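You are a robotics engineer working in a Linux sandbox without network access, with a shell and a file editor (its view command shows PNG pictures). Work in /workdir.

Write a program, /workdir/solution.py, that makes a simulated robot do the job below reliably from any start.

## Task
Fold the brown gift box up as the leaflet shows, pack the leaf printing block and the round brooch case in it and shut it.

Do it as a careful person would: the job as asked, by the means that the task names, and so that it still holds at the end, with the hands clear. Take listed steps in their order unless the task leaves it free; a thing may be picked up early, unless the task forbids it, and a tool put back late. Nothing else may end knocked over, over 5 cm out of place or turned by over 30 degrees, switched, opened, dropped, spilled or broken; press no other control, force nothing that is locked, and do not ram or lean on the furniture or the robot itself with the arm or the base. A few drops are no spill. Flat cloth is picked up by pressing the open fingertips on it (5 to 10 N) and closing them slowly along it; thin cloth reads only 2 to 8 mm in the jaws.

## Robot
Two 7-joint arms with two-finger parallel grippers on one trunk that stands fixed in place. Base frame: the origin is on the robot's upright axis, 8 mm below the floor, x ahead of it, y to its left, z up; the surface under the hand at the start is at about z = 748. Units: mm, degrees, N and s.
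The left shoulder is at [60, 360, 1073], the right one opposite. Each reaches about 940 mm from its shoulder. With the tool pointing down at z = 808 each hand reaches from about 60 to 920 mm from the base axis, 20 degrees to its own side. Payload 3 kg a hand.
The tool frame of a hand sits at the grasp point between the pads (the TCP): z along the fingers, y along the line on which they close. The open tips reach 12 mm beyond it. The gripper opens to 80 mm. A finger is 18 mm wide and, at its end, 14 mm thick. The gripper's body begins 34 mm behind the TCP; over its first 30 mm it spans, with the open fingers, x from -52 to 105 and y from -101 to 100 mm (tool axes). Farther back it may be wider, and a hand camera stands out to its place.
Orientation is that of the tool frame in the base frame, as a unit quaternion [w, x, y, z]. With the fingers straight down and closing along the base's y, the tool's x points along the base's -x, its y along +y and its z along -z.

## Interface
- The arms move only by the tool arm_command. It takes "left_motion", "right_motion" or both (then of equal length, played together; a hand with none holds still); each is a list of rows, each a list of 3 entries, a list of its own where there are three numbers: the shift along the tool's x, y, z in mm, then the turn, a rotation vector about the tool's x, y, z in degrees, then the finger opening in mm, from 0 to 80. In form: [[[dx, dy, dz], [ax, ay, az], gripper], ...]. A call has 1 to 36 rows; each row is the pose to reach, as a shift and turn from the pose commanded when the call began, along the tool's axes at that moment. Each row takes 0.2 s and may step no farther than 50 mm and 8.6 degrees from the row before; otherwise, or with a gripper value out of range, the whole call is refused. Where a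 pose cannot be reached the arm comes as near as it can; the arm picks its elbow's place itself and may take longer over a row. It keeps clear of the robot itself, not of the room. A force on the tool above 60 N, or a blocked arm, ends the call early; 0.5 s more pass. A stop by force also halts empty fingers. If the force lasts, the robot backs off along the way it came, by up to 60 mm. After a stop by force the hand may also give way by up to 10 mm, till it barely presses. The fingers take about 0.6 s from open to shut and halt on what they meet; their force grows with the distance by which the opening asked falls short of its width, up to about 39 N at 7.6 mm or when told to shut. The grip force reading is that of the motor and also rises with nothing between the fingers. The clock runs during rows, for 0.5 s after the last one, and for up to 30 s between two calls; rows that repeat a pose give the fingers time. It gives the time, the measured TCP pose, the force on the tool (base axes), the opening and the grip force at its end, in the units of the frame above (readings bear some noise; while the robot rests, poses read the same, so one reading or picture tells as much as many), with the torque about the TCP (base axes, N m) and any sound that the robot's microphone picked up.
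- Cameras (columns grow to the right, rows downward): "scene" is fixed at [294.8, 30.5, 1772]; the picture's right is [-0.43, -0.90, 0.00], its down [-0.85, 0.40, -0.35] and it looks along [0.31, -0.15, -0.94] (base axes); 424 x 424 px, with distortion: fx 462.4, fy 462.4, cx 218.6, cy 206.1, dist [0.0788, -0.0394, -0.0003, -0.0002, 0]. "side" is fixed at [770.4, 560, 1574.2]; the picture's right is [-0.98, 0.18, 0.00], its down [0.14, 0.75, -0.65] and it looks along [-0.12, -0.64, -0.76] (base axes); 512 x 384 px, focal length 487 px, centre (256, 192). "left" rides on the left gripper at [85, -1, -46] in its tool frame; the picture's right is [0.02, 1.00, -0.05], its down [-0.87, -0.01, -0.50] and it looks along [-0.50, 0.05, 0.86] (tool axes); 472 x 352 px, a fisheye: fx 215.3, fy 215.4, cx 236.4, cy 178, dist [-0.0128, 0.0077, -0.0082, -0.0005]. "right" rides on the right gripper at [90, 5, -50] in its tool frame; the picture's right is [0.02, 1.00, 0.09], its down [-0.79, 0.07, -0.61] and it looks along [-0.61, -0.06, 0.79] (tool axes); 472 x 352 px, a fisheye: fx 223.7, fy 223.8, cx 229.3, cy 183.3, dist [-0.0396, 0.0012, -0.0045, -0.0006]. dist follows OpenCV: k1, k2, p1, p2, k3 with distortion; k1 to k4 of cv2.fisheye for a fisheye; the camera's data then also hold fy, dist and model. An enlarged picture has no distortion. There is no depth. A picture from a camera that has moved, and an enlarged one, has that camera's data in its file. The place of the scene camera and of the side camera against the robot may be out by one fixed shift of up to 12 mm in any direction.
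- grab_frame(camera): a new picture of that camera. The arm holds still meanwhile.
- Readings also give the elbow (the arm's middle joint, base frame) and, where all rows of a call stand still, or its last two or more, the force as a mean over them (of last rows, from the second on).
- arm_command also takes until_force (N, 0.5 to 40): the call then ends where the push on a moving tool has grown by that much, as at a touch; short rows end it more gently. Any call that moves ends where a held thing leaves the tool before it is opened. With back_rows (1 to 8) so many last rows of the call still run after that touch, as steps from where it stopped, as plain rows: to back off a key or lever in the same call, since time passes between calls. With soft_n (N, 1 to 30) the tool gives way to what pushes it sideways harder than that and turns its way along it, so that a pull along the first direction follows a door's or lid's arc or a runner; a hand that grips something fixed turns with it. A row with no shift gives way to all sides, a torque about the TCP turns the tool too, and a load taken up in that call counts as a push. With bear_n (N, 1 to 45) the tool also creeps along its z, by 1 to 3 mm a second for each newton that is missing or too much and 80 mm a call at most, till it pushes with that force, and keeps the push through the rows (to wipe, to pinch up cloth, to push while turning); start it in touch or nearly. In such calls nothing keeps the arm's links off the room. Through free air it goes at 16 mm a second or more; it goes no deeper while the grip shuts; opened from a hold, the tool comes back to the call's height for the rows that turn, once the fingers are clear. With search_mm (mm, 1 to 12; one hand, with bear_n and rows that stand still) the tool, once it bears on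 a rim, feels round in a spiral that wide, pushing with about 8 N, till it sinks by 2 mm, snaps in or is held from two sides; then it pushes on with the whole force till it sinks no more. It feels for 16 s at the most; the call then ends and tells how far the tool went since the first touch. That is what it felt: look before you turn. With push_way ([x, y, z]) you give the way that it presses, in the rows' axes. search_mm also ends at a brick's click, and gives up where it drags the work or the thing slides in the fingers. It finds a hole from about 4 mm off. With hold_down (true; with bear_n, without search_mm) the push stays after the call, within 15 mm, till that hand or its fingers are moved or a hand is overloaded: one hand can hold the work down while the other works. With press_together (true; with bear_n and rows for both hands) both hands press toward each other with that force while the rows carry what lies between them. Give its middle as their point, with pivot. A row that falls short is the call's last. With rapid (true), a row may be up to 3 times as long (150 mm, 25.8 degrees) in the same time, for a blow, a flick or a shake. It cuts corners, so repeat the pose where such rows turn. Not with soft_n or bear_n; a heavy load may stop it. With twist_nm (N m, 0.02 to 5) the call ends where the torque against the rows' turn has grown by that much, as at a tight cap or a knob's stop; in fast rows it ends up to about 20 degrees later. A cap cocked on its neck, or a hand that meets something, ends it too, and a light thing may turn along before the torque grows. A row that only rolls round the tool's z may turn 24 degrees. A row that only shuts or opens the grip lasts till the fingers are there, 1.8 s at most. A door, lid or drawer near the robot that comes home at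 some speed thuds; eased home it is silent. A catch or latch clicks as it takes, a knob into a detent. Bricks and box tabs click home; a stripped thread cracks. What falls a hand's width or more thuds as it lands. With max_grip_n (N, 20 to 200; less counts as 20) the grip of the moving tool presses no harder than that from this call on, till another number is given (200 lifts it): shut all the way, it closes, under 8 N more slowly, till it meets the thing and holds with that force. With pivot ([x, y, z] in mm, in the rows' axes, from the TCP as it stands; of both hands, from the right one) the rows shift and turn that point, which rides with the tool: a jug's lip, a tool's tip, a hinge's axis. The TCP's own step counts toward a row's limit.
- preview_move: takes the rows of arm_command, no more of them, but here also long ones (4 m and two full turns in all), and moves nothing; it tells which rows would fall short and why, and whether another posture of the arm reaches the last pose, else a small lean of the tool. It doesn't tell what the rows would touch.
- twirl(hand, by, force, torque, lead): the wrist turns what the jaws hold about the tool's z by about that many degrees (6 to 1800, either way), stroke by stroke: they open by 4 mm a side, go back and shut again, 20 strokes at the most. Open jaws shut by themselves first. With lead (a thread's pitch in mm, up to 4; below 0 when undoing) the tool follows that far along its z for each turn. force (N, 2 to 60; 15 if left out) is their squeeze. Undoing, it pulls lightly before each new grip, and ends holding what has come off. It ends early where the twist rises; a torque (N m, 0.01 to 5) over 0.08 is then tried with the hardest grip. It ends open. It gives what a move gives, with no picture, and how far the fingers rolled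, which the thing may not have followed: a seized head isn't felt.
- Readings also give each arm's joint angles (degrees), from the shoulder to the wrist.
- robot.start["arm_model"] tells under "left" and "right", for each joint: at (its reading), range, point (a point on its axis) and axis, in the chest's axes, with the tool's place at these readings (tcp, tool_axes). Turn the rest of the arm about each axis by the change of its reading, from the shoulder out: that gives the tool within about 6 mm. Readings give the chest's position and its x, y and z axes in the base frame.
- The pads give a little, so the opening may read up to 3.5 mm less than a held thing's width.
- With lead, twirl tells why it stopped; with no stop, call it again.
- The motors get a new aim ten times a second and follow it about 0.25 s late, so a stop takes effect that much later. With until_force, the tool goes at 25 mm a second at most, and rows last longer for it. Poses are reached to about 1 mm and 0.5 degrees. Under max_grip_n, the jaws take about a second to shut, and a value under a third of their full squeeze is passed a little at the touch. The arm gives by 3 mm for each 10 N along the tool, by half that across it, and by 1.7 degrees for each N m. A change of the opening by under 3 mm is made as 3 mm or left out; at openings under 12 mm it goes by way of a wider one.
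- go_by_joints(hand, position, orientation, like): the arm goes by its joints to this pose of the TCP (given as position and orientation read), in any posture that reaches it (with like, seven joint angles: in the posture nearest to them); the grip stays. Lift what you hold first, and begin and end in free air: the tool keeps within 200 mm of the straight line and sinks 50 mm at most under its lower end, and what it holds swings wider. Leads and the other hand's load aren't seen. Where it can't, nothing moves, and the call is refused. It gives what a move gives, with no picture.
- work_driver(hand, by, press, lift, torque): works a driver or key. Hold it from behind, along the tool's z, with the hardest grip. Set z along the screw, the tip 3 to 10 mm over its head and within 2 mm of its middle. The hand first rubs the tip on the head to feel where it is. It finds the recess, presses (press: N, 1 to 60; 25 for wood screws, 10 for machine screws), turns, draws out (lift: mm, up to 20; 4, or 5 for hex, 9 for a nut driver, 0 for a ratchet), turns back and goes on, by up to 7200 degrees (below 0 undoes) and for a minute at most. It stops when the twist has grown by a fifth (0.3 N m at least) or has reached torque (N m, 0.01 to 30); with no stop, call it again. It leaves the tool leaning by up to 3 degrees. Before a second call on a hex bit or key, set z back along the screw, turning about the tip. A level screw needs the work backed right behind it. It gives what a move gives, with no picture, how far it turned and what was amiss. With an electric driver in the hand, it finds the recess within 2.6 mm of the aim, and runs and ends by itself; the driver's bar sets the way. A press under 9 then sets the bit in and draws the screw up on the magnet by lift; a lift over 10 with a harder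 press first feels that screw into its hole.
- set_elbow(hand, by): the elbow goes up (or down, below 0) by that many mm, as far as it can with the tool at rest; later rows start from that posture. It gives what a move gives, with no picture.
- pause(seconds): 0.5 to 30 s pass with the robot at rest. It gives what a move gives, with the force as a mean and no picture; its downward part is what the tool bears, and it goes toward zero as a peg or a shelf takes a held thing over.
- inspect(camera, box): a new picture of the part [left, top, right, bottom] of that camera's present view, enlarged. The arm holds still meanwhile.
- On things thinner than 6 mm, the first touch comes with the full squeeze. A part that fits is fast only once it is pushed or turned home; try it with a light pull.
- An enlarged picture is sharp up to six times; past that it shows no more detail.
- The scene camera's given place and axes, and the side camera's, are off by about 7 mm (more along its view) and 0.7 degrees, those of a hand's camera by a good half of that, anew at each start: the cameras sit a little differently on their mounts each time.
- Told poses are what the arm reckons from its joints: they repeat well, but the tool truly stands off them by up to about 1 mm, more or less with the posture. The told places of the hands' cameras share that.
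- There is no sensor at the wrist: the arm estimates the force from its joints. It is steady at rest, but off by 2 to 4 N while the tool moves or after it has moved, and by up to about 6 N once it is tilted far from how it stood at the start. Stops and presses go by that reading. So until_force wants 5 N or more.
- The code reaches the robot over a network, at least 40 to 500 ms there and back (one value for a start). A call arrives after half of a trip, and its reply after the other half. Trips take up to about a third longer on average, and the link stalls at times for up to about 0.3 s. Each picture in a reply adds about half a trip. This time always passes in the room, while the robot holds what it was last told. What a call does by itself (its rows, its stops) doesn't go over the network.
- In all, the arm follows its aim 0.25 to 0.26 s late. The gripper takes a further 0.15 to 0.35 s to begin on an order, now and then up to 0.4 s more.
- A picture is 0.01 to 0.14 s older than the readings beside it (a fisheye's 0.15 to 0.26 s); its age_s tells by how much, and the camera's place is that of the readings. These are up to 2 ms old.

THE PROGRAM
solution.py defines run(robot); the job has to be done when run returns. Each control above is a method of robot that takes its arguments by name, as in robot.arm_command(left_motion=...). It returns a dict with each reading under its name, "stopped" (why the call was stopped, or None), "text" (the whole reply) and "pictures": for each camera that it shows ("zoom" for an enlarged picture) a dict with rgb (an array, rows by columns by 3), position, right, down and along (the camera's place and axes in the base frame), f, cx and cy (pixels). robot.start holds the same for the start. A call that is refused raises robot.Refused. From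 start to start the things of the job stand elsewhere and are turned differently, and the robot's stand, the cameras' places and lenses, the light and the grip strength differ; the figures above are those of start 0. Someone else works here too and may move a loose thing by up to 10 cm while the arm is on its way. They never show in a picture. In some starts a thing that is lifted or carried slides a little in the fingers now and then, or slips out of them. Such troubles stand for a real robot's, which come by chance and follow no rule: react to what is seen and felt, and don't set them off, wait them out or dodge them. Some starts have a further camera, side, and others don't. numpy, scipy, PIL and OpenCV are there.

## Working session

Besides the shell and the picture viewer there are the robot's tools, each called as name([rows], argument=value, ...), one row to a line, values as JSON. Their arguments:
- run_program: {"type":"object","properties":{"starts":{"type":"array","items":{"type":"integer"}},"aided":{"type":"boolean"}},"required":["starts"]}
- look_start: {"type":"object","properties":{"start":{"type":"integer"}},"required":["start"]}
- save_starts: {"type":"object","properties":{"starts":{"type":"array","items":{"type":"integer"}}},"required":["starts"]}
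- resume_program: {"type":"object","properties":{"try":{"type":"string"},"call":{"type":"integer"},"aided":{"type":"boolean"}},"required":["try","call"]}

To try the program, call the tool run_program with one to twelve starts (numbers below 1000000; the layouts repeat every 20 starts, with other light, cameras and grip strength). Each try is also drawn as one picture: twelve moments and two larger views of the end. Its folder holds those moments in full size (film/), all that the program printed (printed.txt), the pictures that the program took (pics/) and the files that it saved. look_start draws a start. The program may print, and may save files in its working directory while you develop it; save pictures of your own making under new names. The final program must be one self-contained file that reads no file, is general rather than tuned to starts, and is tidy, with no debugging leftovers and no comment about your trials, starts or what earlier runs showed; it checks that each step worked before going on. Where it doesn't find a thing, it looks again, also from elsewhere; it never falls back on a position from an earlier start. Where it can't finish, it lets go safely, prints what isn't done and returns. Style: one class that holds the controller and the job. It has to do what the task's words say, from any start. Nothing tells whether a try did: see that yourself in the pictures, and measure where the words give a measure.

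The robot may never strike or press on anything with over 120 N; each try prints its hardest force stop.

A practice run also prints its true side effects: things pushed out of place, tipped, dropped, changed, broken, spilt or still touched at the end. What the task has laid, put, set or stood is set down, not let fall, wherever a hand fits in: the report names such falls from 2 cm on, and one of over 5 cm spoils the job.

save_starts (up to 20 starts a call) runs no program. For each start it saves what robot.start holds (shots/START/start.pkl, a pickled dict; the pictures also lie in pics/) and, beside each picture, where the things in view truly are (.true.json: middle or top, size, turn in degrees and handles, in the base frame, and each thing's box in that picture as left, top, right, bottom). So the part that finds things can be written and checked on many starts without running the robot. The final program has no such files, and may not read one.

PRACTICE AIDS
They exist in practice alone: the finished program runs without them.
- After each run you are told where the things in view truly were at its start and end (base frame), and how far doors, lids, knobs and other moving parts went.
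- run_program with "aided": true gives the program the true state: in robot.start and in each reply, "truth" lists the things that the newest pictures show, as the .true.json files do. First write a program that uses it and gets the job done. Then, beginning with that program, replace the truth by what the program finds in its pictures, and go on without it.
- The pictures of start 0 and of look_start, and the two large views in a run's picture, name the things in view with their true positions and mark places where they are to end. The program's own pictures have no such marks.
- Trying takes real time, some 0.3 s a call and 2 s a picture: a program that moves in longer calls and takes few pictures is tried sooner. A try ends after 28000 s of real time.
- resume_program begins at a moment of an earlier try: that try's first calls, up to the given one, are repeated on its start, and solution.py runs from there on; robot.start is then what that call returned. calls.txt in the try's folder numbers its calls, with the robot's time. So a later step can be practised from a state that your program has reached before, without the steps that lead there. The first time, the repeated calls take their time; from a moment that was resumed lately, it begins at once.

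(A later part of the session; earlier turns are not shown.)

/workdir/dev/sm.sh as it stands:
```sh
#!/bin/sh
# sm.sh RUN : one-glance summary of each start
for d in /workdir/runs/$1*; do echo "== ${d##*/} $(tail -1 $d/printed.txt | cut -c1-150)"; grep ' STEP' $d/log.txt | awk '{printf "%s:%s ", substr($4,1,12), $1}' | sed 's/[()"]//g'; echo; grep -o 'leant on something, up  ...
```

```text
truly, parts that move: brown gift box left side turns from 90 (shut) to 0 (open) degrees: -0 at the start, -0 to 144.5 on the way, 89.5 at the end; brown gift box left front ear turns from 90 (shut) to 0 (open) degrees: -0 at the start, -18.7 to 150.1 on the way, 89.6 at the end; brown gift box left back ear turns from 90 (shut) to 0 (open) degrees: 0 at the start, -19.1 to 150.8 on the way, 89.4 at the end; brown gift box front wall turns from 90 (shut) to 0 (open) degrees: -0 at the start, -1 to 90.7 on the way, 89.4 at the end; brown gift box back wall turns from 90 (shut) to 0 (open) degrees: -0 at the start, -0.4 to 90.5 on the way, 87.4 at the end; brown gift box wall top turns from 90 (shut) to 0 (open) degrees: -0 at the start, -0.3 to 97.6 on the way, 91.5 at the end; brown gift box right side turns from 90 (shut) to 0 (open) degrees: -0 at the start, -0 to 146.8 on the way, 89.5 at the end; brown gift box inner wall turns from 90 (shut) to 0 (open) degrees: 0 at the start, -5.9 to 105.9 on the way, 87.6 at the end
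The box is folded, packed and shut.

start 134: the program ran to its end; ended at 1072 s after 423 calls; force stops 0; side effects: none; picture: runs/074_start134/film.png
truly, at the start (base frame, mm): brown gift box middle [566.0, -187.0, 743.0], turned 164.0 degrees; leaf printing block middle [584.0, 203.0, 762.0], turned 162.0 degrees; brown gift box inside top [566.0, -188.0, 745.0], turned 164.0 degrees; round brooch case middle [574.0, 75.0, 761.0], turned -16.0 degrees; brown gift box left back ear middle [633.0, -317.0, 743.0], turned to 0.0 degrees (shut 90.0, open 0.0); brown gift box back wall middle [536.0, -289.0, 743.0], turned to -0.0 degrees (shut 90.0, open 0.0); brown gift box left lid wing middle [594.0, -414.0, 743.0], turned to 0.0 degrees (shut 90.0, open 0.0); brown gift box lid middle [508.0, -385.0, 743.0], turned to 0.0 degrees (shut 90.0, open 0.0); brown gift box left side middle [663.0, -215.0, 743.0], turned to -0.0 degrees (shut 90.0, open 0.0); brown gift box right back ear middle [440.0, -259.0, 743.0], turned to 0.0 degrees (shut 90.0, open 0.0); brown gift box right lid wing middle [420.0, -363.0, 743.0], turned to 0.0 degrees (shut 90.0, open 0.0); goods board middle [599.0, 144.0, 748.0], turned -6.0 degrees; brown gift box lid flap middle [480.0, -478.0, 743.0], turned to 0.0 degrees (shut 90.0, open 0.0); brown gift box right side middle [469.0, -158.0, 743.0], turned to -0.0 degrees (shut 90.0, open 0.0); brown gift box left front ear middle [694.0, -112.0, 743.0], turned to -0.0 degrees (shut 90.0, open 0.0); brown gift box front wall middle [596.0, -85.0, 743.0], turned to -0.0 degrees (shut 90.0, open 0.0)
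truly, at the end (base frame, mm): brown gift box middle [555.0, -143.0, 743.0], turned -177.0 degrees; leaf printing block middle [557.0, -124.0, 753.0], turned -177.0 degrees; brown gift box inside top [555.0, -145.0, 745.0], turned -177.0 degrees; round brooch case middle [544.0, -188.0, 753.0], turned -26.0 degrees; goods board middle [599.0, 144.0, 748.0], turned -6.0 degrees; brown gift box wall top middle [551.0, -65.0, 792.0], turned to 92.1 degrees (shut 90.0, open 0.0); brown gift box front wall middle [551.0, -61.0, 768.0], turned to 89.4 degrees (shut 90.0, open 0.0); brown gift box left front ear middle [599.0, -62.0, 768.0], turned to 89.6 degrees (shut 90.0, open 0.0); brown gift box back wall middle [560.0, -226.0, 768.0], turned to 87.4 degrees (shut 90.0, open 0.0); brown gift box left back ear middle [608.0, -219.0, 768.0], turned to 89.4 degrees (shut 90.0, open 0.0); brown gift box lid flap middle [552.0, -73.0, 773.0], turned to 87.2 degrees (shut 90.0, open 0.0); brown gift box inner wall middle [551.0, -68.0, 768.0], turned to 87.1 degrees (shut 90.0, open 0.0); brown gift box right front ear middle [504.0, -67.0, 768.0], turned to 89.6 degrees (shut 90.0, open 0.0); brown gift box right back ear middle [510.0, -224.0, 768.0], turned to 89.4 degrees (shut 90.0, open 0.0); brown gift box lid middle [556.0, -150.0, 792.0], turned to 92.4 degrees (shut 90.0, open 0.0); brown gift box left lid wing middle [627.0, -143.0, 774.0], turned to 90.8 degrees (shut 90.0, open 0.0)
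truly, parts that move: brown gift box left back ear turns from 90 (shut) to 0 (open) degrees: 0 at the start, -22.5 to 150.8 on the way, 89.4 at the end; brown gift box back wall turns from 90 (shut) to 0 (open) degrees: -0 at the start, -1.9 to 90.5 on the way, 87.4 at the end; brown gift box left lid wing turns from 90 (shut) to 0 (open) degrees: 0 at the start, 0 to 152 on the way, 90.8 at the end; brown gift box lid turns from 90 (shut) to 0 (open) degrees: 0 at the start, -0.7 to 92.4 on the way, 92.4 at the end; brown gift box left side turns from 90 (shut) to 0 (open) degrees: -0 at the start, -0 to 146 on the way, 89.6 at the end; brown gift box right back ear turns from 90 (shut) to 0 (open) degrees: 0 at the start, -18.1 to 149.3 on the way, 89.4 at the end; brown gift box right lid wing turns from 90 (shut) to 0 (open) degrees: 0 at the start, 0 to 153.8 on the way, 91.9 at the end; brown gift box lid flap turns from 90 (shut) to 0 (open) degrees: 0 at the start, -1.9 to 112.3 on the way, 87.2 at the end
The box is folded, packed and shut.

start 135: the program ran to its end; ended at 1115 s after 456 calls; force stops 0; side effects: none; picture: runs/074_start135/film.png
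truly, at the start (base frame, mm): brown gift box middle [494.0, 13.0, 746.0], turned -134.0 degrees; leaf printing block middle [563.0, 298.0, 766.0], turned 80.0 degrees; brown gift box inside top [495.0, 12.0, 748.0], turned -134.0 degrees; round brooch case middle [595.0, 192.0, 765.0], turned -64.0 degrees; goods board middle [572.0, 255.0, 751.0], turned 30.0 degrees; brown gift box right side middle [423.0, -59.0, 746.0], turned to -0.0 degrees (shut 90.0, open 0.0); brown gift box left front ear middle [488.0, 160.0, 746.0], turned to -0.0 degrees (shut 90.0, open 0.0); brown gift box right front ear middle [346.0, 16.0, 746.0], turned to -0.0 degrees (shut 90.0, open 0.0); brown gift box right back ear middle [499.0, -133.0, 746.0], turned to 0.0 degrees (shut 90.0, open 0.0); brown gift box front wall middle [418.0, 87.0, 746.0], turned to -0.0 degrees (shut 90.0, open 0.0); brown gift box wall top middle [398.0, 107.0, 746.0], turned to -0.0 degrees (shut 90.0, open 0.0); brown gift box back wall middle [570.0, -62.0, 746.0], turned to -0.0 degrees (shut 90.0, open 0.0); brown gift box inner wall middle [379.0, 126.0, 746.0], turned to -0.0 degrees (shut 90.0, open 0.0); brown gift box left side middle [565.0, 85.0, 746.0], turned to -0.0 degrees (shut 90.0, open 0.0); brown gift box right lid wing middle [580.0, -199.0, 746.0], turned to 0.0 degrees (shut 90.0, open 0.0); brown gift box left back ear middle [640.0, 11.0, 746.0], turned to 0.0 degrees (shut 90.0, open 0.0)
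truly, at the end (base frame, mm): brown gift box middle [521.0, -24.0, 746.0], turned -178.0 degrees; leaf printing block middle [525.0, -6.0, 757.0], turned -178.0 degrees; brown gift box inside top [521.0, -26.0, 748.0], turned -178.0 degrees; round brooch case middle [509.0, -67.0, 756.0], turned -74.0 degrees; goods board middle [572.0, 255.0, 751.0], turned 30.0 degrees; brown gift box wall top middle [518.0, 54.0, 795.0], turned to 90.4 degrees (shut 90.0, open 0.0); brown gift box left front ear middle [566.0, 56.0, 771.0], turned to 89.6 degrees (shut 90.0, open 0.0); brown gift box front wall middle [518.0, 58.0, 771.0], turned to 89.4 degrees (shut 90.0, open 0.0); brown gift box left back ear middle [572.0, -101.0, 771.0], turned to 89.4 degrees (shut 90.0, open 0.0); brown gift box lid flap middle [518.0, 46.0, 778.0], turned to 87.9 degrees (shut 90.0, open 0.0); brown gift box back wall middle [523.0, -107.0, 771.0], turned to 87.3 degrees (shut 90.0, open 0.0); brown gift box inner wall middle [518.0, 51.0, 771.0], turned to 88.8 degrees (shut 90.0, open 0.0); brown gift box right front ear middle [471.0, 53.0, 771.0], turned to 89.6 degrees (shut 90.0, open 0.0); brown gift box right back ear middle [474.0, -104.0, 771.0], turned to 89.4 degrees (shut 90.0, open 0.0); brown gift box lid middle [521.0, -31.0, 797.0], turned to 91.6 degrees (shut 90.0, open 0.0); brown gift box left lid wing middle [593.0, -26.0, 778.0], turned to 90.3 degrees (shut 90.0, open 0.0)
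truly, parts that move: brown gift box right side turns from 90 (shut) to 0 (open) degrees: -0 at the start, -0 to 146.4 on the way, 89.5 at the end; brown gift box left front ear turns from 90 (shut) to 0 (open) degrees: -0 at the start, -23.7 to 148.7 on the way, 89.6 at the end; brown gift box right front ear turns from 90 (shut) to 0 (open) degrees: -0 at the start, -23.8 to 147.5 on the way, 89.6 at the end; brown gift box right back ear turns from 90 (shut) to 0 (open) degrees: 0 at the start, -24.2 to 150.2 on the way, 89.4 at the end; brown gift box front wall turns from 90 (shut) to 0 (open) degrees: -0 at the start, -0.3 to 90.6 on the way, 89.4 at the end; brown gift box wall top turns from 90 (shut) to 0 (open) degrees: -0 at the start, -0.3 to 93.8 on the way, 90.4 at the end; brown gift box back wall turns from 90 (shut) to 0 (open) degrees: -0 at the start, -0.4 to 90.5 on the way, 87.3 at the end; brown gift box inner wall turns from 90 (shut) to 0 (open) degrees: -0 at the start, -2.6 to 109.3 on the way, 88.8 at the end
The box is folded, packed and shut.

start 136: the program ran to its end; ended at 1149 s after 442 calls; force stops 1, the hardest at 60 N; side effects: none; picture: runs/074_start136/film.png
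truly, at the start (base frame, mm): brown gift box middle [397.0, -202.0, 751.0], turned 162.0 degrees; leaf printing block middle [442.0, 141.0, 770.0], turned 85.0 degrees; brown gift box inside top [396.0, -203.0, 752.0], turned 162.0 degrees; round brooch case middle [353.0, 83.0, 770.0], turned 94.0 degrees; brown gift box left back ear middle [460.0, -334.0, 751.0], turned to 0.0 degrees (shut 90.0, open 0.0); brown gift box left side middle [493.0, -233.0, 751.0], turned to -0.0 degrees (shut 90.0, open 0.0); brown gift box back wall middle [364.0, -303.0, 751.0], turned to -0.0 degrees (shut 90.0, open 0.0); goods board middle [400.0, 112.0, 756.0], turned -51.0 degrees; gift box leaflet middle [710.0, -253.0, 882.0], turned -89.0 degrees; brown gift box left lid wing middle [418.0, -430.0, 751.0], turned to 0.0 degrees (shut 90.0, open 0.0); brown gift box lid middle [332.0, -399.0, 751.0], turned to 0.0 degrees (shut 90.0, open 0.0); brown gift box inner wall middle [447.0, -48.0, 751.0], turned to 0.0 degrees (shut 90.0, open 0.0); brown gift box left front ear middle [526.0, -131.0, 751.0], turned to -0.0 degrees (shut 90.0, open 0.0); brown gift box right back ear middle [268.0, -271.0, 751.0], turned to 0.0 degrees (shut 90.0, open 0.0); brown gift box right side middle [301.0, -170.0, 751.0], turned to -0.0 degrees (shut 90.0, open 0.0); brown gift box front wall middle [430.0, -101.0, 751.0], turned to -0.0 degrees (shut 90.0, open 0.0)
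truly, at the end (base frame, mm): brown gift box middle [414.0, -238.0, 751.0], turned -174.0 degrees; leaf printing block middle [417.0, -221.0, 761.0], turned -173.0 degrees; brown gift box inside top [414.0, -240.0, 752.0], turned -174.0 degrees; round brooch case middle [405.0, -285.0, 761.0], turned 85.0 degrees; goods board middle [400.0, 112.0, 756.0], turned -51.0 degrees; brown gift box wall top middle [406.0, -160.0, 800.0], turned to 91.5 degrees (shut 90.0, open 0.0); brown gift box left front ear middle [453.0, -155.0, 776.0], turned to 89.6 degrees (shut 90.0, open 0.0); brown gift box front wall middle [405.0, -157.0, 775.0], turned to 89.4 degrees (shut 90.0, open 0.0); brown gift box lid flap middle [407.0, -168.0, 779.0], turned to 86.8 degrees (shut 90.0, open 0.0); brown gift box inner wall middle [406.0, -164.0, 775.0], turned to 87.7 degrees (shut 90.0, open 0.0); brown gift box right front ear middle [359.0, -165.0, 776.0], turned to 89.6 degrees (shut 90.0, open 0.0); brown gift box lid middle [415.0, -245.0, 799.0], turned to 92.8 degrees (shut 90.0, open 0.0); brown gift box left lid wing middle [486.0, -234.0, 781.0], turned to 91.1 degrees (shut 90.0, open 0.0); brown gift box left side middle [490.0, -230.0, 775.0], turned to 89.6 degrees (shut 90.0, open 0.0); brown gift box left back ear middle [471.0, -311.0, 775.0], turned to 89.4 degrees (shut 90.0, open 0.0); brown gift box back wall middle [423.0, -320.0, 775.0], turned to 87.4 degrees (shut 90.0, open 0.0)
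truly, parts that move: brown gift box left back ear turns from 90 (shut) to 0 (open) degrees: 0 at the start, -22.4 to 151.2 on the way, 89.4 at the end; brown gift box left side turns from 90 (shut) to 0 (open) degrees: -0 at the start, -0 to 145.9 on the way, 89.6 at the end; brown gift box back wall turns from 90 (shut) to 0 (open) degrees: -0 at the start, -0.7 to 90.5 on the way, 87.4 at the end; brown gift box left lid wing turns from 90 (shut) to 0 (open) degrees: 0 at the start, 0 to 152.3 on the way, 91.1 at the end; brown gift box lid turns from 90 (shut) to 0 (open) degrees: 0 at the start, -1.9 to 92.8 on the way, 92.8 at the end; brown gift box inner wall turns from 90 (shut) to 0 (open) degrees: 0 at the start, -6.4 to 108.1 on the way, 87.7 at the end; brown gift box left front ear turns from 90 (shut) to 0 (open) degrees: -0 at the start, -22 to 147.9 on the way, 89.6 at the end; brown gift box right back ear turns from 90 (shut) to 0 (open) degrees: 0 at the start, -25.2 to 149 on the way, 89.4 at the end
The box is folded, packed and shut.

start 137: the program ran to its end; ended at 1169 s after 429 calls; force stops 0; side effects: none; picture: runs/074_start137/film.png
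truly, at the start (base frame, mm): brown gift box middle [448.0, -99.0, 750.0], turned -145.0 degrees; leaf printing block middle [433.0, 239.0, 770.0], turned 104.0 degrees; brown gift box inside top [449.0, -101.0, 751.0], turned -145.0 degrees; round brooch case middle [467.0, 132.0, 769.0], turned 147.0 degrees; brown gift box lid middle [567.0, -269.0, 750.0], turned to 0.0 degrees (shut 90.0, open 0.0); brown gift box left lid wing middle [643.0, -220.0, 750.0], turned to 0.0 degrees (shut 90.0, open 0.0); brown gift box back wall middle [509.0, -186.0, 750.0], turned to -0.0 degrees (shut 90.0, open 0.0); brown gift box left back ear middle [592.0, -128.0, 750.0], turned to 0.0 degrees (shut 90.0, open 0.0); brown gift box right lid wing middle [494.0, -324.0, 750.0], turned to 0.0 degrees (shut 90.0, open 0.0); brown gift box lid flap middle [622.0, -348.0, 750.0], turned to 0.0 degrees (shut 90.0, open 0.0); brown gift box right back ear middle [426.0, -244.0, 750.0], turned to 0.0 degrees (shut 90.0, open 0.0); brown gift box left side middle [531.0, -41.0, 750.0], turned to -0.0 degrees (shut 90.0, open 0.0); goods board middle [435.0, 192.0, 755.0], turned 21.0 degrees; brown gift box right side middle [365.0, -157.0, 750.0], turned to -0.0 degrees (shut 90.0, open 0.0); gift box leaflet middle [797.0, 9.0, 881.0], turned -64.0 degrees; brown gift box front wall middle [388.0, -12.0, 750.0], turned to -0.0 degrees (shut 90.0, open 0.0)
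truly, at the end (base frame, mm): brown gift box middle [521.0, -85.0, 750.0], turned -178.0 degrees; leaf printing block middle [525.0, -66.0, 760.0], turned -176.0 degrees; brown gift box inside top [521.0, -86.0, 751.0], turned -178.0 degrees; round brooch case middle [507.0, -130.0, 760.0], turned 137.0 degrees; goods board middle [436.0, 192.0, 755.0], turned 21.0 degrees; brown gift box wall top middle [518.0, -6.0, 799.0], turned to 92.1 degrees (shut 90.0, open 0.0); brown gift box left front ear middle [566.0, -5.0, 775.0], turned to 89.6 degrees (shut 90.0, open 0.0); brown gift box left back ear middle [573.0, -162.0, 774.0], turned to 89.4 degrees (shut 90.0, open 0.0); brown gift box front wall middle [518.0, -3.0, 774.0], turned to 89.4 degrees (shut 90.0, open 0.0); brown gift box back wall middle [524.0, -167.0, 774.0], turned to 87.4 degrees (shut 90.0, open 0.0); brown gift box lid flap middle [519.0, -15.0, 780.0], turned to 87.5 degrees (shut 90.0, open 0.0); brown gift box inner wall middle [519.0, -10.0, 774.0], turned to 87.1 degrees (shut 90.0, open 0.0); brown gift box right front ear middle [471.0, -8.0, 775.0], turned to 89.6 degrees (shut 90.0, open 0.0); brown gift box right back ear middle [474.0, -165.0, 774.0], turned to 89.4 degrees (shut 90.0, open 0.0); gift box leaflet middle [797.0, 9.0, 881.0], turned -64.0 degrees; brown gift box lid middle [521.0, -92.0, 800.0], turned to 92.1 degrees (shut 90.0, open 0.0)
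truly, parts that move: brown gift box lid turns from 90 (shut) to 0 (open) degrees: 0 at the start, -1.2 to 92.1 on the way, 92.1 at the end; brown gift box left lid wing turns from 90 (shut) to 0 (open) degrees: 0 at the start, 0 to 152.7 on the way, 90.9 at the end; brown gift box back wall turns from 90 (shut) to 0 (open) degrees: -0 at the start, -0.9 to 90.5 on the way, 87.4 at the end; brown gift box left back ear turns from 90 (shut) to 0 (open) degrees: 0 at the start, -22.6 to 151.1 on the way, 89.4 at the end; brown gift box right lid wing turns from 90 (shut) to 0 (open) degrees: 0 at the start, 0 to 153.2 on the way, 91.6 at the end; brown gift box lid flap turns from 90 (shut) to 0 (open) degrees: 0 at the start, -1.6 to 113.5 on the way, 87.5 at the end; brown gift box right back ear turns from 90 (shut) to 0 (open) degrees: 0 at the start, -21.4 to 149.8 on the way, 89.4 at the end; brown gift box left side turns from 90 (shut) to 0 (open) degrees: -0 at the start, -0 to 145.9 on the way, 89.6 at the end
The box is folded, packed and shut.

start 138: the program ran to its end; ended at 1037 s after 415 calls; force stops 0; side effects: none; picture: runs/074_start138/film.png
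truly, at the start (base frame, mm): brown gift box middle [593.0, -156.0, 733.0], turned -178.0 degrees; leaf printing block middle [713.0, 195.0, 751.0], turned 73.0 degrees; brown gift box inside top [593.0, -157.0, 734.0], turned -178.0 degrees; round brooch case middle [773.0, 166.0, 752.0], turned -158.0 degrees; brown gift box right back ear middle [495.0, -264.0, 733.0], turned to 0.0 degrees (shut 90.0, open 0.0); brown gift box back wall middle [596.0, -262.0, 733.0], turned to -0.0 degrees (shut 90.0, open 0.0); brown gift box right side middle [491.0, -159.0, 733.0], turned to -0.0 degrees (shut 90.0, open 0.0); brown gift box right lid wing middle [508.0, -369.0, 733.0], turned to 0.0 degrees (shut 90.0, open 0.0); brown gift box lid middle [598.0, -363.0, 733.0], turned to 0.0 degrees (shut 90.0, open 0.0); brown gift box left back ear middle [696.0, -259.0, 733.0], turned to 0.0 degrees (shut 90.0, open 0.0); goods board middle [736.0, 200.0, 737.0], turned 79.0 degrees; brown gift box left side middle [694.0, -153.0, 733.0], turned to -0.0 degrees (shut 90.0, open 0.0); brown gift box right front ear middle [489.0, -51.0, 733.0], turned to -0.0 degrees (shut 90.0, open 0.0); brown gift box left lid wing middle [689.0, -363.0, 733.0], turned to 0.0 degrees (shut 90.0, open 0.0); brown gift box front wall middle [590.0, -49.0, 733.0], turned to -0.0 degrees (shut 90.0, open 0.0); brown gift box lid flap middle [601.0, -459.0, 733.0], turned to 0.0 degrees (shut 90.0, open 0.0)
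truly, at the end (base frame, mm): brown gift box middle [580.0, -37.0, 733.0], turned -179.0 degrees; leaf printing block middle [599.0, -18.0, 742.0], turned -179.0 degrees; brown gift box inside top [580.0, -39.0, 734.0], turned -179.0 degrees; round brooch case middle [567.0, -81.0, 743.0], turned 151.0 degrees; goods board middle [736.0, 200.0, 737.0], turned 79.0 degrees; brown gift box wall top middle [578.0, 42.0, 782.0], turned to 91.2 degrees (shut 90.0, open 0.0); brown gift box back wall middle [582.0, -120.0, 757.0], turned to 87.4 degrees (shut 90.0, open 0.0); brown gift box left back ear middle [631.0, -114.0, 757.0], turned to 89.4 degrees (shut 90.0, open 0.0); brown gift box front wall middle [578.0, 45.0, 757.0], turned to 89.4 degrees (shut 90.0, open 0.0); brown gift box left front ear middle [625.0, 42.0, 757.0], turned to 89.6 degrees (shut 90.0, open 0.0); brown gift box lid flap middle [578.0, 33.0, 763.0], turned to 87.4 degrees (shut 90.0, open 0.0); brown gift box inner wall middle [578.0, 38.0, 757.0], turned to 88.0 degrees (shut 90.0, open 0.0); brown gift box right back ear middle [532.0, -116.0, 757.0], turned to 89.4 degrees (shut 90.0, open 0.0); brown gift box right front ear middle [531.0, 40.0, 757.0], turned to 89.6 degrees (shut 90.0, open 0.0); brown gift box lid middle [580.0, -44.0, 782.0], turned to 92.2 degrees (shut 90.0, open 0.0); gift box leaflet middle [936.0, -210.0, 864.0], turned -98.0 degrees
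truly, parts that move: brown gift box right back ear turns from 90 (shut) to 0 (open) degrees: 0 at the start, -18.3 to 150.1 on the way, 89.4 at the end; brown gift box back wall turns from 90 (shut) to 0 (open) degrees: -0 at the start, -0.4 to 90.5 on the way, 87.4 at the end; brown gift box right side turns from 90 (shut) to 0 (open) degrees: -0 at the start, -0 to 144.2 on the way, 89.6 at the end; brown gift box right lid wing turns from 90 (shut) to 0 (open) degrees: 0 at the start, 0 to 152.4 on the way, 91.1 at the end; brown gift box lid turns from 90 (shut) to 0 (open) degrees: 0 at the start, -1 to 92.2 on the way, 92.2 at the end; brown gift box left back ear turns from 90 (shut) to 0 (open) degrees: 0 at the start, -23.6 to 151.7 on the way, 89.4 at the end; brown gift box left side turns from 90 (shut) to 0 (open) degrees: -0 at the start, -0 to 146.2 on the way, 89.6 at the end; brown gift box right front ear turns from 90 (shut) to 0 (open) degrees: -0 at the start, -18 to 149.2 on the way, 89.6 at the end
The box is folded, packed and shut.

start 139: the program ran to its end; ended at 1098 s after 441 calls; force stops 0; side effects: none; picture: runs/074_start139/film.png
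truly, at the start (base frame, mm): brown gift box middle [553.0, -100.0, 751.0], turned 162.0 degrees; leaf printing block middle [479.0, 213.0, 769.0], turned 172.0 degrees; brown gift box inside top [553.0, -102.0, 753.0], turned 162.0 degrees; round brooch case middle [574.0, 249.0, 769.0], turned 168.0 degrees; brown gift box left back ear middle [616.0, -232.0, 751.0], turned to 0.0 degrees (shut 90.0, open 0.0); brown gift box back wall middle [520.0, -201.0, 751.0], turned to -0.0 degrees (shut 90.0, open 0.0); brown gift box left lid wing middle [574.0, -329.0, 751.0], turned to 0.0 degrees (shut 90.0, open 0.0); brown gift box left side middle [649.0, -132.0, 751.0], turned to -0.0 degrees (shut 90.0, open 0.0); brown gift box lid middle [488.0, -297.0, 751.0], turned to 0.0 degrees (shut 90.0, open 0.0); brown gift box right back ear middle [424.0, -169.0, 751.0], turned to 0.0 degrees (shut 90.0, open 0.0); brown gift box right lid wing middle [401.0, -272.0, 751.0], turned to 0.0 degrees (shut 90.0, open 0.0); brown gift box lid flap middle [458.0, -389.0, 751.0], turned to 0.0 degrees (shut 90.0, open 0.0); brown gift box right side middle [457.0, -69.0, 751.0], turned to -0.0 degrees (shut 90.0, open 0.0); brown gift box left front ear middle [683.0, -30.0, 751.0], turned to -0.0 degrees (shut 90.0, open 0.0); goods board middle [520.0, 246.0, 755.0], turned 114.0 degrees; brown gift box front wall middle [586.0, 1.0, 751.0], turned to -0.0 degrees (shut 90.0, open 0.0)
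truly, at the end (base frame, mm): brown gift box middle [525.0, -30.0, 751.0], turned -178.0 degrees; leaf printing block middle [528.0, -11.0, 761.0], turned -179.0 degrees; brown gift box inside top [525.0, -31.0, 753.0], turned -178.0 degrees; round brooch case middle [513.0, -73.0, 761.0], turned 158.0 degrees; goods board middle [520.0, 246.0, 755.0], turned 114.0 degrees; brown gift box wall top middle [522.0, 49.0, 800.0], turned to 90.2 degrees (shut 90.0, open 0.0); brown gift box left front ear middle [570.0, 50.0, 776.0], turned to 89.6 degrees (shut 90.0, open 0.0); brown gift box front wall middle [522.0, 52.0, 776.0], turned to 89.4 degrees (shut 90.0, open 0.0); brown gift box lid flap middle [522.0, 41.0, 781.0], turned to 87.2 degrees (shut 90.0, open 0.0); brown gift box inner wall middle [522.0, 45.0, 776.0], turned to 89.0 degrees (shut 90.0, open 0.0); brown gift box left back ear middle [576.0, -106.0, 776.0], turned to 89.4 degrees (shut 90.0, open 0.0); brown gift box back wall middle [527.0, -112.0, 776.0], turned to 87.4 degrees (shut 90.0, open 0.0); brown gift box right front ear middle [475.0, 47.0, 776.0], turned to 89.6 degrees (shut 90.0, open 0.0); brown gift box right back ear middle [478.0, -110.0, 776.0], turned to 89.4 degrees (shut 90.0, open 0.0); brown gift box lid middle [525.0, -37.0, 801.0], turned to 92.4 degrees (shut 90.0, open 0.0); brown gift box left lid wing middle [597.0, -31.0, 782.0], turned to 90.8 degrees (shut 90.0, open 0.0)
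truly, parts that move: brown gift box left back ear turns from 90 (shut) to 0 (open) degrees: 0 at the start, -21.3 to 151.1 on the way, 89.4 at the end; brown gift box back wall turns from 90 (shut) to 0 (open) degrees: -0 at the start, -0.6 to 90.5 on the way, 87.4 at the end; brown gift box left lid wing turns from 90 (shut) to 0 (open) degrees: 0 at the start, 0 to 151.9 on the way, 90.8 at the end; brown gift box left side turns from 90 (shut) to 0 (open) degrees: -0 at the start, -0 to 145.5 on the way, 89.4 at the end; brown gift box lid turns from 90 (shut) to 0 (open) degrees: 0 at the start, -1.5 to 92.4 on the way, 92.4 at the end; brown gift box right back ear turns from 90 (shut) to 0 (open) degrees: 0 at the start, -19.1 to 149.4 on the way, 89.4 at the end; brown gift box right lid wing turns from 90 (shut) to 0 (open) degrees: 0 at the start, 0 to 152.6 on the way, 91.2 at the end; brown gift box lid flap turns from 90 (shut) to 0 (open) degrees: 0 at the start, -2.2 to 114.1 on the way, 87.2 at the end
The box is folded, packed and shut.

start 141: the program ran to its end; ended at 1164 s after 489 calls; force stops 0; side effects: none; picture: runs/074_start141/film.png
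truly, at the start (base frame, mm): brown gift box middle [411.0, -136.0, 740.0], turned -167.0 degrees; leaf printing block middle [510.0, 138.0, 760.0], turned -120.0 degrees; brown gift box inside top [411.0, -137.0, 741.0], turned -167.0 degrees; round brooch case middle [453.0, 234.0, 759.0], turned -54.0 degrees; brown gift box left side middle [510.0, -114.0, 740.0], turned to -0.0 degrees (shut 90.0, open 0.0); brown gift box left back ear middle [532.0, -217.0, 740.0], turned to 0.0 degrees (shut 90.0, open 0.0); brown gift box back wall middle [434.0, -239.0, 740.0], turned to -0.0 degrees (shut 90.0, open 0.0); goods board middle [495.0, 176.0, 745.0], turned -155.0 degrees; brown gift box left front ear middle [486.0, -9.0, 740.0], turned to -0.0 degrees (shut 90.0, open 0.0); brown gift box left lid wing middle [545.0, -321.0, 740.0], turned to 0.0 degrees (shut 90.0, open 0.0); brown gift box front wall middle [388.0, -32.0, 740.0], turned to -0.0 degrees (shut 90.0, open 0.0); brown gift box lid middle [456.0, -338.0, 740.0], turned to 0.0 degrees (shut 90.0, open 0.0); brown gift box right side middle [312.0, -158.0, 740.0], turned to -0.0 degrees (shut 90.0, open 0.0); brown gift box right back ear middle [335.0, -261.0, 740.0], turned to 0.0 degrees (shut 90.0, open 0.0); brown gift box wall top middle [382.0, -5.0, 740.0], turned to -0.0 degrees (shut 90.0, open 0.0); brown gift box inner wall middle [376.0, 22.0, 740.0], turned to 0.0 degrees (shut 90.0, open 0.0)
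truly, at the end (base frame, mm): brown gift box middle [496.0, -130.0, 740.0], turned -175.0 degrees; leaf printing block middle [500.0, -111.0, 750.0], turned 5.0 degrees; brown gift box inside top [496.0, -132.0, 741.0], turned -175.0 degrees; round brooch case middle [487.0, -175.0, 749.0], turned -64.0 degrees; goods board middle [495.0, 176.0, 745.0], turned -155.0 degrees; brown gift box wall top middle [489.0, -52.0, 789.0], turned to 92.1 degrees (shut 90.0, open 0.0); brown gift box left front ear middle [537.0, -48.0, 765.0], turned to 89.6 degrees (shut 90.0, open 0.0); brown gift box front wall middle [489.0, -49.0, 764.0], turned to 89.4 degrees (shut 90.0, open 0.0); brown gift box lid flap middle [490.0, -60.0, 771.0], turned to 87.6 degrees (shut 90.0, open 0.0); brown gift box inner wall middle [490.0, -56.0, 764.0], turned to 87.1 degrees (shut 90.0, open 0.0); brown gift box left back ear middle [552.0, -204.0, 764.0], turned to 89.4 degrees (shut 90.0, open 0.0); brown gift box back wall middle [504.0, -213.0, 764.0], turned to 87.4 degrees (shut 90.0, open 0.0); brown gift box right front ear middle [442.0, -56.0, 765.0], turned to 89.6 degrees (shut 90.0, open 0.0); brown gift box right back ear middle [454.0, -213.0, 764.0], turned to 89.4 degrees (shut 90.0, open 0.0); gift box leaflet middle [806.0, -202.0, 871.0], turned -67.0 degrees; brown gift box lid middle [497.0, -138.0, 790.0], turned to 92.0 degrees (shut 90.0, open 0.0)
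truly, parts that move: brown gift box left side turns from 90 (shut) to 0 (open) degrees: -0 at the start, -0 to 146.4 on the way, 89.6 at the end; brown gift box left back ear turns from 90 (shut) to 0 (open) degrees: 0 at the start, -24.1 to 151.9 on the way, 89.4 at the end; brown gift box back wall turns from 90 (shut) to 0 (open) degrees: -0 at the start, -0.4 to 90.5 on the way, 87.4 at the end; brown gift box left front ear turns from 90 (shut) to 0 (open) degrees: -0 at the start, -23.7 to 150.3 on the way, 89.6 at the end; brown gift box left lid wing turns from 90 (shut) to 0 (open) degrees: 0 at the start, 0 to 151.9 on the way, 90.6 at the end; brown gift box front wall turns from 90 (shut) to 0 (open) degrees: -0 at the start, -1.5 to 90.7 on the way, 89.4 at the end; brown gift box lid turns from 90 (shut) to 0 (open) degrees: 0 at the start, -1 to 92 on the way, 92 at the end; brown gift box right side turns from 90 (shut) to 0 (open) degrees: -0 at the start, -0 to 146.1 on the way, 89.6 at the end
The box is folded, packed and shut.

start 144: the program ran to its end; ended at 1149 s after 432 calls; force stops 0; side effects: none; picture: runs/074_start144/film.png
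truly, at the start (base frame, mm): brown gift box middle [436.0, -230.0, 736.0], turned -172.0 degrees; leaf printing block middle [464.0, 168.0, 755.0], turned -127.0 degrees; brown gift box inside top [436.0, -232.0, 737.0], turned -172.0 degrees; round brooch case middle [418.0, 233.0, 755.0], turned 129.0 degrees; brown gift box left side middle [536.0, -216.0, 736.0], turned to -0.0 degrees (shut 90.0, open 0.0); gift box leaflet middle [773.0, -202.0, 867.0], turned -98.0 degrees; brown gift box left back ear middle [551.0, -320.0, 736.0], turned to 0.0 degrees (shut 90.0, open 0.0); brown gift box left front ear middle [520.0, -109.0, 736.0], turned to -0.0 degrees (shut 90.0, open 0.0); goods board middle [431.0, 209.0, 741.0], turned -151.0 degrees; brown gift box front wall middle [420.0, -125.0, 736.0], turned to -0.0 degrees (shut 90.0, open 0.0); brown gift box back wall middle [451.0, -336.0, 736.0], turned to -0.0 degrees (shut 90.0, open 0.0); brown gift box wall top middle [416.0, -98.0, 736.0], turned to -0.0 degrees (shut 90.0, open 0.0); brown gift box inner wall middle [412.0, -70.0, 736.0], turned to 0.0 degrees (shut 90.0, open 0.0); brown gift box left lid wing middle [556.0, -425.0, 736.0], turned to 0.0 degrees (shut 90.0, open 0.0); brown gift box right side middle [336.0, -245.0, 736.0], turned to -0.0 degrees (shut 90.0, open 0.0); brown gift box lid middle [466.0, -435.0, 736.0], turned to 0.0 degrees (shut 90.0, open 0.0)
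truly, at the end (base frame, mm): brown gift box middle [478.0, -58.0, 736.0], turned 179.0 degrees; leaf printing block middle [484.0, -40.0, 746.0], turned -1.0 degrees; brown gift box inside top [478.0, -59.0, 737.0], turned 179.0 degrees; round brooch case middle [463.0, -100.0, 746.0], turned 119.0 degrees; goods board middle [431.0, 209.0, 741.0], turned -151.0 degrees; gift box leaflet middle [773.0, -202.0, 867.0], turned -98.0 degrees; brown gift box wall top middle [479.0, 21.0, 785.0], turned to 90.5 degrees (shut 90.0, open 0.0); brown gift box left front ear middle [526.0, 20.0, 761.0], turned to 89.6 degrees (shut 90.0, open 0.0); brown gift box front wall middle [479.0, 24.0, 761.0], turned to 89.4 degrees (shut 90.0, open 0.0); brown gift box lid flap middle [479.0, 12.0, 766.0], turned to 87.3 degrees (shut 90.0, open 0.0); brown gift box inner wall middle [479.0, 17.0, 761.0], turned to 88.6 degrees (shut 90.0, open 0.0); brown gift box left back ear middle [525.0, -137.0, 761.0], turned to 89.4 degrees (shut 90.0, open 0.0); brown gift box back wall middle [476.0, -140.0, 761.0], turned to 87.4 degrees (shut 90.0, open 0.0); brown gift box right front ear middle [431.0, 21.0, 761.0], turned to 89.6 degrees (shut 90.0, open 0.0); brown gift box right back ear middle [427.0, -135.0, 761.0], turned to 89.4 degrees (shut 90.0, open 0.0); brown gift box left lid wing middle [549.0, -63.0, 766.0], turned to 91.2 degrees (shut 90.0, open 0.0)
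truly, parts that move: brown gift box left side turns from 90 (shut) to 0 (open) degrees: -0 at the start, -0 to 147.1 on the way, 89.4 at the end; brown gift box left back ear turns from 90 (shut) to 0 (open) degrees: 0 at the start, -26.4 to 151 on the way, 89.4 at the end; brown gift box left front ear turns from 90 (shut) to 0 (open) degrees: -0 at the start, -26 to 148.2 on the way, 89.6 at the end; brown gift box front wall turns from 90 (shut) to 0 (open) degrees: -0 at the start, -1.4 to 90.6 on the way, 89.4 at the end; brown gift box back wall turns from 90 (shut) to 0 (open) degrees: -0 at the start, -0.3 to 90.5 on the way, 87.4 at the end; brown gift box wall top turns from 90 (shut) to 0 (open) degrees: -0 at the start, -0.2 to 97.5 on the way, 90.5 at the end; brown gift box inner wall turns from 90 (shut) to 0 (open) degrees: 0 at the start, -1.3 to 110 on the way, 88.6 at the end; brown gift box left lid wing turns from 90 (shut) to 0 (open) degrees: 0 at the start, 0 to 153.2 on the way, 91.2 at the end
The box is folded, packed and shut.

start 148: the program ran to its end; ended at 1170 s after 440 calls; force stops 0; side effects: none; picture: runs/074_start148/film.png
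truly, at the start (base frame, mm): brown gift box middle [405.0, -181.0, 740.0], turned -169.0 degrees; leaf printing block middle [391.0, 209.0, 759.0], turned -49.0 degrees; brown gift box inside top [405.0, -183.0, 741.0], turned -169.0 degrees; round brooch case middle [373.0, 317.0, 758.0], turned 110.0 degrees; brown gift box left side middle [504.0, -162.0, 740.0], turned to -0.0 degrees (shut 90.0, open 0.0); brown gift box left back ear middle [524.0, -266.0, 740.0], turned to 0.0 degrees (shut 90.0, open 0.0); brown gift box back wall middle [425.0, -285.0, 740.0], turned to -0.0 degrees (shut 90.0, open 0.0); brown gift box left front ear middle [484.0, -56.0, 740.0], turned to -0.0 degrees (shut 90.0, open 0.0); gift box leaflet middle [709.0, -19.0, 871.0], turned -93.0 degrees; brown gift box left lid wing middle [534.0, -370.0, 740.0], turned to 0.0 degrees (shut 90.0, open 0.0); brown gift box front wall middle [385.0, -77.0, 740.0], turned to -0.0 degrees (shut 90.0, open 0.0); brown gift box lid middle [444.0, -384.0, 740.0], turned to 0.0 degrees (shut 90.0, open 0.0); brown gift box wall top middle [380.0, -49.0, 740.0], turned to -0.0 degrees (shut 90.0, open 0.0); brown gift box right side middle [306.0, -200.0, 740.0], turned to -0.0 degrees (shut 90.0, open 0.0); brown gift box right back ear middle [326.0, -304.0, 740.0], turned to 0.0 degrees (shut 90.0, open 0.0); goods board middle [383.0, 273.0, 744.0], turned -178.0 degrees
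truly, at the end (base frame, mm): brown gift box middle [449.0, -181.0, 740.0], turned -169.0 degrees; leaf printing block middle [448.0, -165.0, 750.0], turned 11.0 degrees; brown gift box inside top [449.0, -183.0, 741.0], turned -169.0 degrees; round brooch case middle [444.0, -228.0, 749.0], turned 100.0 degrees; gift box leaflet middle [709.0, -19.0, 871.0], turned -93.0 degrees; brown gift box wall top middle [434.0, -104.0, 789.0], turned to 92.5 degrees (shut 90.0, open 0.0); brown gift box left front ear middle [481.0, -95.0, 764.0], turned to 89.6 degrees (shut 90.0, open 0.0); brown gift box front wall middle [433.0, -101.0, 764.0], turned to 89.4 degrees (shut 90.0, open 0.0); brown gift box lid flap middle [436.0, -112.0, 770.0], turned to 87.4 degrees (shut 90.0, open 0.0); brown gift box inner wall middle [435.0, -108.0, 764.0], turned to 86.7 degrees (shut 90.0, open 0.0); brown gift box right front ear middle [388.0, -113.0, 764.0], turned to 89.6 degrees (shut 90.0, open 0.0); brown gift box left back ear middle [512.0, -249.0, 764.0], turned to 89.4 degrees (shut 90.0, open 0.0); brown gift box left lid wing middle [520.0, -171.0, 770.0], turned to 90.0 degrees (shut 90.0, open 0.0); brown gift box back wall middle [465.0, -262.0, 764.0], turned to 87.4 degrees (shut 90.0, open 0.0); brown gift box left side middle [524.0, -167.0, 764.0], turned to 89.7 degrees (shut 90.0, open 0.0); brown gift box lid middle [450.0, -188.0, 789.0], turned to 92.2 degrees (shut 90.0, open 0.0)
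truly, parts that move: brown gift box left side turns from 90 (shut) to 0 (open) degrees: -0 at the start, -0 to 146.1 on the way, 89.7 at the end; brown gift box left back ear turns from 90 (shut) to 0 (open) degrees: 0 at the start, -23.2 to 150.8 on the way, 89.4 at the end; brown gift box back wall turns from 90 (shut) to 0 (open) degrees: -0 at the start, -0.6 to 90.5 on the way, 87.4 at the end; brown gift box left front ear turns from 90 (shut) to 0 (open) degrees: -0 at the start, -22.8 to 149.6 on the way, 89.6 at the end; brown gift box left lid wing turns from 90 (shut) to 0 (open) degrees: 0 at the start, 0 to 150.6 on the way, 90 at the end; brown gift box front wall turns from 90 (shut) to 0 (open) degrees: -0 at the start, -0.8 to 90.6 on the way, 89.4 at the end; brown gift box lid turns from 90 (shut) to 0 (open) degrees: 0 at the start, -0.9 to 92.2 on the way, 92.2 at the end; brown gift box wall top turns from 90 (shut) to 0 (open) degrees: -0 at the start, -0.3 to 97.9 on the way, 92.5 at the end
The box is folded, packed and shut.
```

```bash
cd /workdir; dev/sm.sh 074
```

```text
== 074_start123 The box is folded, packed and shut.
survey:0 push_blank:16 calibrate_ca:44 fold_sides:64 fold_back_ea:118 fold_front_e:134 fold_front:164 tuck_front:190 lock_front:204 carry_tray:212 raise_back:227 fold_wings:269 fold_flap:307 stand_lid:322 pack_goods:330 shut_lid:404 
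 6 GAP2x; lifts 6
== 074_start132 The box is folded, packed and shut.
survey:0 push_blank:16 calibrate_ca:56 fold_sides:76 fold_back_ea:137 fold_front_e:152 fold_front:182 tuck_front:208 lock_front:225 carry_tray:233 raise_back:248 fold_wings:290 fold_flap:328 stand_lid:343 pack_goods:352 shut_lid:426 
 lifts 6
== 074_start133 The box is folded, packed and shut.
survey:0 push_blank:16 calibrate_ca:50 fold_sides:70 fold_back_ea:124 fold_front_e:141 fold_front:171 tuck_front:198 lock_front:213 carry_tray:221 raise_back:237 fold_wings:284 fold_flap:324 stand_lid:340 pack_goods:348 shut_lid:424 
 2 GAP2x; 12 LIM4; 1 held thing; lifts 6
== 074_start134 The box is folded, packed and shut.
survey:0 push_blank:16 calibrate_ca:34 fold_sides:54 fold_back_ea:108 fold_front_e:123 fold_front:153 tuck_front:179 lock_front:194 carry_tray:202 raise_back:217 fold_wings:260 fold_flap:298 stand_lid:313 pack_goods:321 shut_lid:395 
 3 GAP2x; 1 held thing; lifts 6
== 074_start135 The box is folded, packed and shut.
survey:0 push_blank:16 calibrate_ca:69 fold_sides:89 fold_back_ea:142 fold_front_e:159 fold_front:188 tuck_front:214 lock_front:228 carry_tray:236 raise_back:251 fold_wings:293 fold_flap:330 stand_lid:345 pack_goods:353 shut_lid:427 
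 lifts 6
== 074_start136 The box is folded, packed and shut.
survey:0 push_blank:16 calibrate_ca:43 fold_sides:63 fold_back_ea:120 fold_front_e:137 fold_front:166 tuck_front:191 lock_front:206 carry_tray:214 raise_back:230 fold_wings:274 fold_flap:314 stand_lid:330 pack_goods:338 shut_lid:414 
 6 GAP2x; 4 LIM4; 1 held thing; lifts 6
== 074_start137 The box is folded, packed and shut.
survey:0 push_blank:16 calibrate_ca:41 fold_sides:61 fold_back_ea:115 fold_front_e:130 fold_front:160 tuck_front:186 lock_front:201 carry_tray:209 raise_back:224 fold_wings:266 fold_flap:304 stand_lid:319 pack_goods:327 shut_lid:401 
 1 held thing; lifts 6
== 074_start138 The box is folded, packed and shut.
survey:0 push_blank:16 calibrate_ca:19 fold_sides:40 fold_back_ea:94 fold_front_e:109 fold_front:137 tuck_front:163 lock_front:178 carry_tray:193 raise_back:207 fold_wings:251 fold_flap:289 stand_lid:304 pack_goods:312 shut_lid:386 
 1 held thing; lifts 6
== 074_start139 The box is folded, packed and shut.
survey:0 push_blank:16 calibrate_ca:26 fold_sides:49 fold_back_ea:103 fold_front_e:118 fold_front:148 tuck_front:174 lock_front:189 carry_tray:197 raise_back:211 fold_wings:253 fold_flap:290 stand_lid:305 pack_goods:313 shut_lid:413 
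 2 held thing; lifts 6
== 074_start141 The box is folded, packed and shut.
survey:0 push_blank:16 calibrate_ca:44 fold_sides:64 fold_back_ea:118 fold_front_e:134 fold_front:164 tuck_front:190 lock_front:204 carry_tray:212 raise_back:227 fold_wings:272 fold_flap:310 stand_lid:326 pack_goods:334 shut_lid:461 
 1 GAP2x; 2 held thing; lifts 6
== 074_start144 The box is folded, packed and shut.
survey:0 push_blank:16 calibrate_ca:42 fold_sides:62 fold_back_ea:116 fold_front_e:131 fold_front:161 tuck_front:187 lock_front:202 carry_tray:210 raise_back:225 fold_wings:267 fold_flap:305 stand_lid:320 pack_goods:328 shut_lid:402 
 1 held thing; lifts 6
== 074_start148 The box is folded, packed and shut.
survey:0 push_blank:16 calibrate_ca:33 fold_sides:53 fold_back_ea:114 fold_front_e:129 fold_front:158 tuck_front:184 lock_front:198 carry_tray:206 raise_back:222 fold_wings:267 fold_flap:313 stand_lid:329 pack_goods:337 shut_lid:412 
 2 LIM4; lifts 8
```

```bash
cd /workdir && cp -r dev/src dev/src_074 && wc -l dev/src/*.py && grep -B6 -A6 'passed its limit' runs/074_start133/log.txt | cut -c1-200; echo ------; grep -B6 -A6 'passed its limit' runs/074_start136/log.txt | cut -c1-200
```

```text
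  186 dev/src/a_head.py
  206 dev/src/b_move.py
  213 dev/src/c_see.py
  201 dev/src/d_plan.py
  348 dev/src/e_fold.py
   97 dev/src/f_pack.py
   43 dev/src/g_job.py
 1294 total
286 654s LAG 2.4 
287 659s fold_wings/lift_panels/lift_edge r[  54.4 -214.9   37.2] F[13. -4.  9.] w80.0  Lw=53 err[-1.9  1.7  0.2  0.9]
288 660s fold_wings/lift_panels/lift_edge r[  76.1 -211.7   42.5] F[-1. -1. -1.] w79.4  Lw=23
289 663s fold_wings/lift_panels/locate/travel r[   4.2 -302.7  226.6] F[-0. -2. -1.] w79.4  
291 664s   FIT fold_wings/lift_panels/locate [ 358. -261.    5.] 1.00 22 2 err[ 1.  -0.1  0.2 -0.3]
292 668s fold_wings/lift_panels/lift_edge/travel r[-132.4 -211.7    7.9] F[-0.  1. -1.] w0.0 LIM4:170  
293 670s fold_wings/lift_panels/lift_edge r[-130.8 -212.3    3.9] F[-0. -2. -2.] w0.0 LIM4:170 WEAK7 stopped in row 3 (right hand): the force on the tool passed its limit at 60 N (the readings are fro
294 671s fold_wings/lift_panels/lift_edge r[-130.9 -212.2    3.6] F[ 7. -2. 12.] w0.6 LIM4:170  
294 671s LAG 2.0 
295 676s fold_wings/lift_panels/lift_edge r[-107.5 -212.1   34.2] F[-12.  -5.   4.] w0.0 LIM4:170  Rw=50
296 677s fold_wings/lift_panels/lift_edge r[-130.5 -211.3   40.7] F[ 0. -0.  0.] w0.0 LIM4:174  Rw=22
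297 681s fold_wings/lift_panels/locate/travel r[   3.2 -302.2  225.2] F[ 1. -1. -1.] w80.0  
299 682s   FIT fold_wings/lift_panels/locate [ 358. -262.    6.] 1.00 22 20 err[ 0.2  0.1  0.3 -0.4]
------
276 705s LAG 2.3 
277 710s fold_wings/lift_panels/lift_edge r[  54.3 -214.4   36.9] F[12. -1.  8.] w80.1  Lw=51 err[ 0.   0.8 -0.3  0.7]
278 712s fold_wings/lift_panels/lift_edge r[  75.5 -211.1   42.8] F[-1.  1.  0.] w79.4  Lw=22
279 715s fold_wings/lift_panels/locate/travel r[  -0.9 -305.4  227.9] F[ 0.  1. -1.] w79.4  
281 716s   FIT fold_wings/lift_panels/locate [ 415. -230.    5.] 0.99 21 1 err[ 1.8 -0.8 -0.3 -0.2]
282 720s fold_wings/lift_panels/lift_edge/travel r[-132.3 -211.9    7.4] F[-1.  1.  0.] w0.0  
283 722s fold_wings/lift_panels/lift_edge r[-132.1 -212.2    4.1] F[0. 1. 1.] w6.3 WEAK2 stopped in row 3 (right hand): the force on the tool passed its limit at 60 N (the readings are from after the 
284 723s fold_wings/lift_panels/lift_edge r[-131.8 -212.1    3.9] F[ 2.  1. 12.] w0.3  
284 723s LAG 2.3 
285 728s fold_wings/lift_panels/lift_edge r[-106.5 -212.2   34.3] F[-13.  -4.   6.] w0.0  Rw=50 err[ 0.6 -0.  -0.3 -1.3]
286 730s fold_wings/lift_panels/lift_edge r[-129.9 -211.3   40.1] F[ 0.  1. -1.] w0.0 LIM4:169  Rw=22
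287 733s fold_wings/lift_panels/locate/travel r[  -1.3 -304.2  227.2] F[-2.  1. -2.] w80.1  
289 734s   FIT fold_wings/lift_panels/locate [ 416. -231.    7.] 1.00 22 19 err[ 1.5 -0.5 -0.3 -0.1]
```

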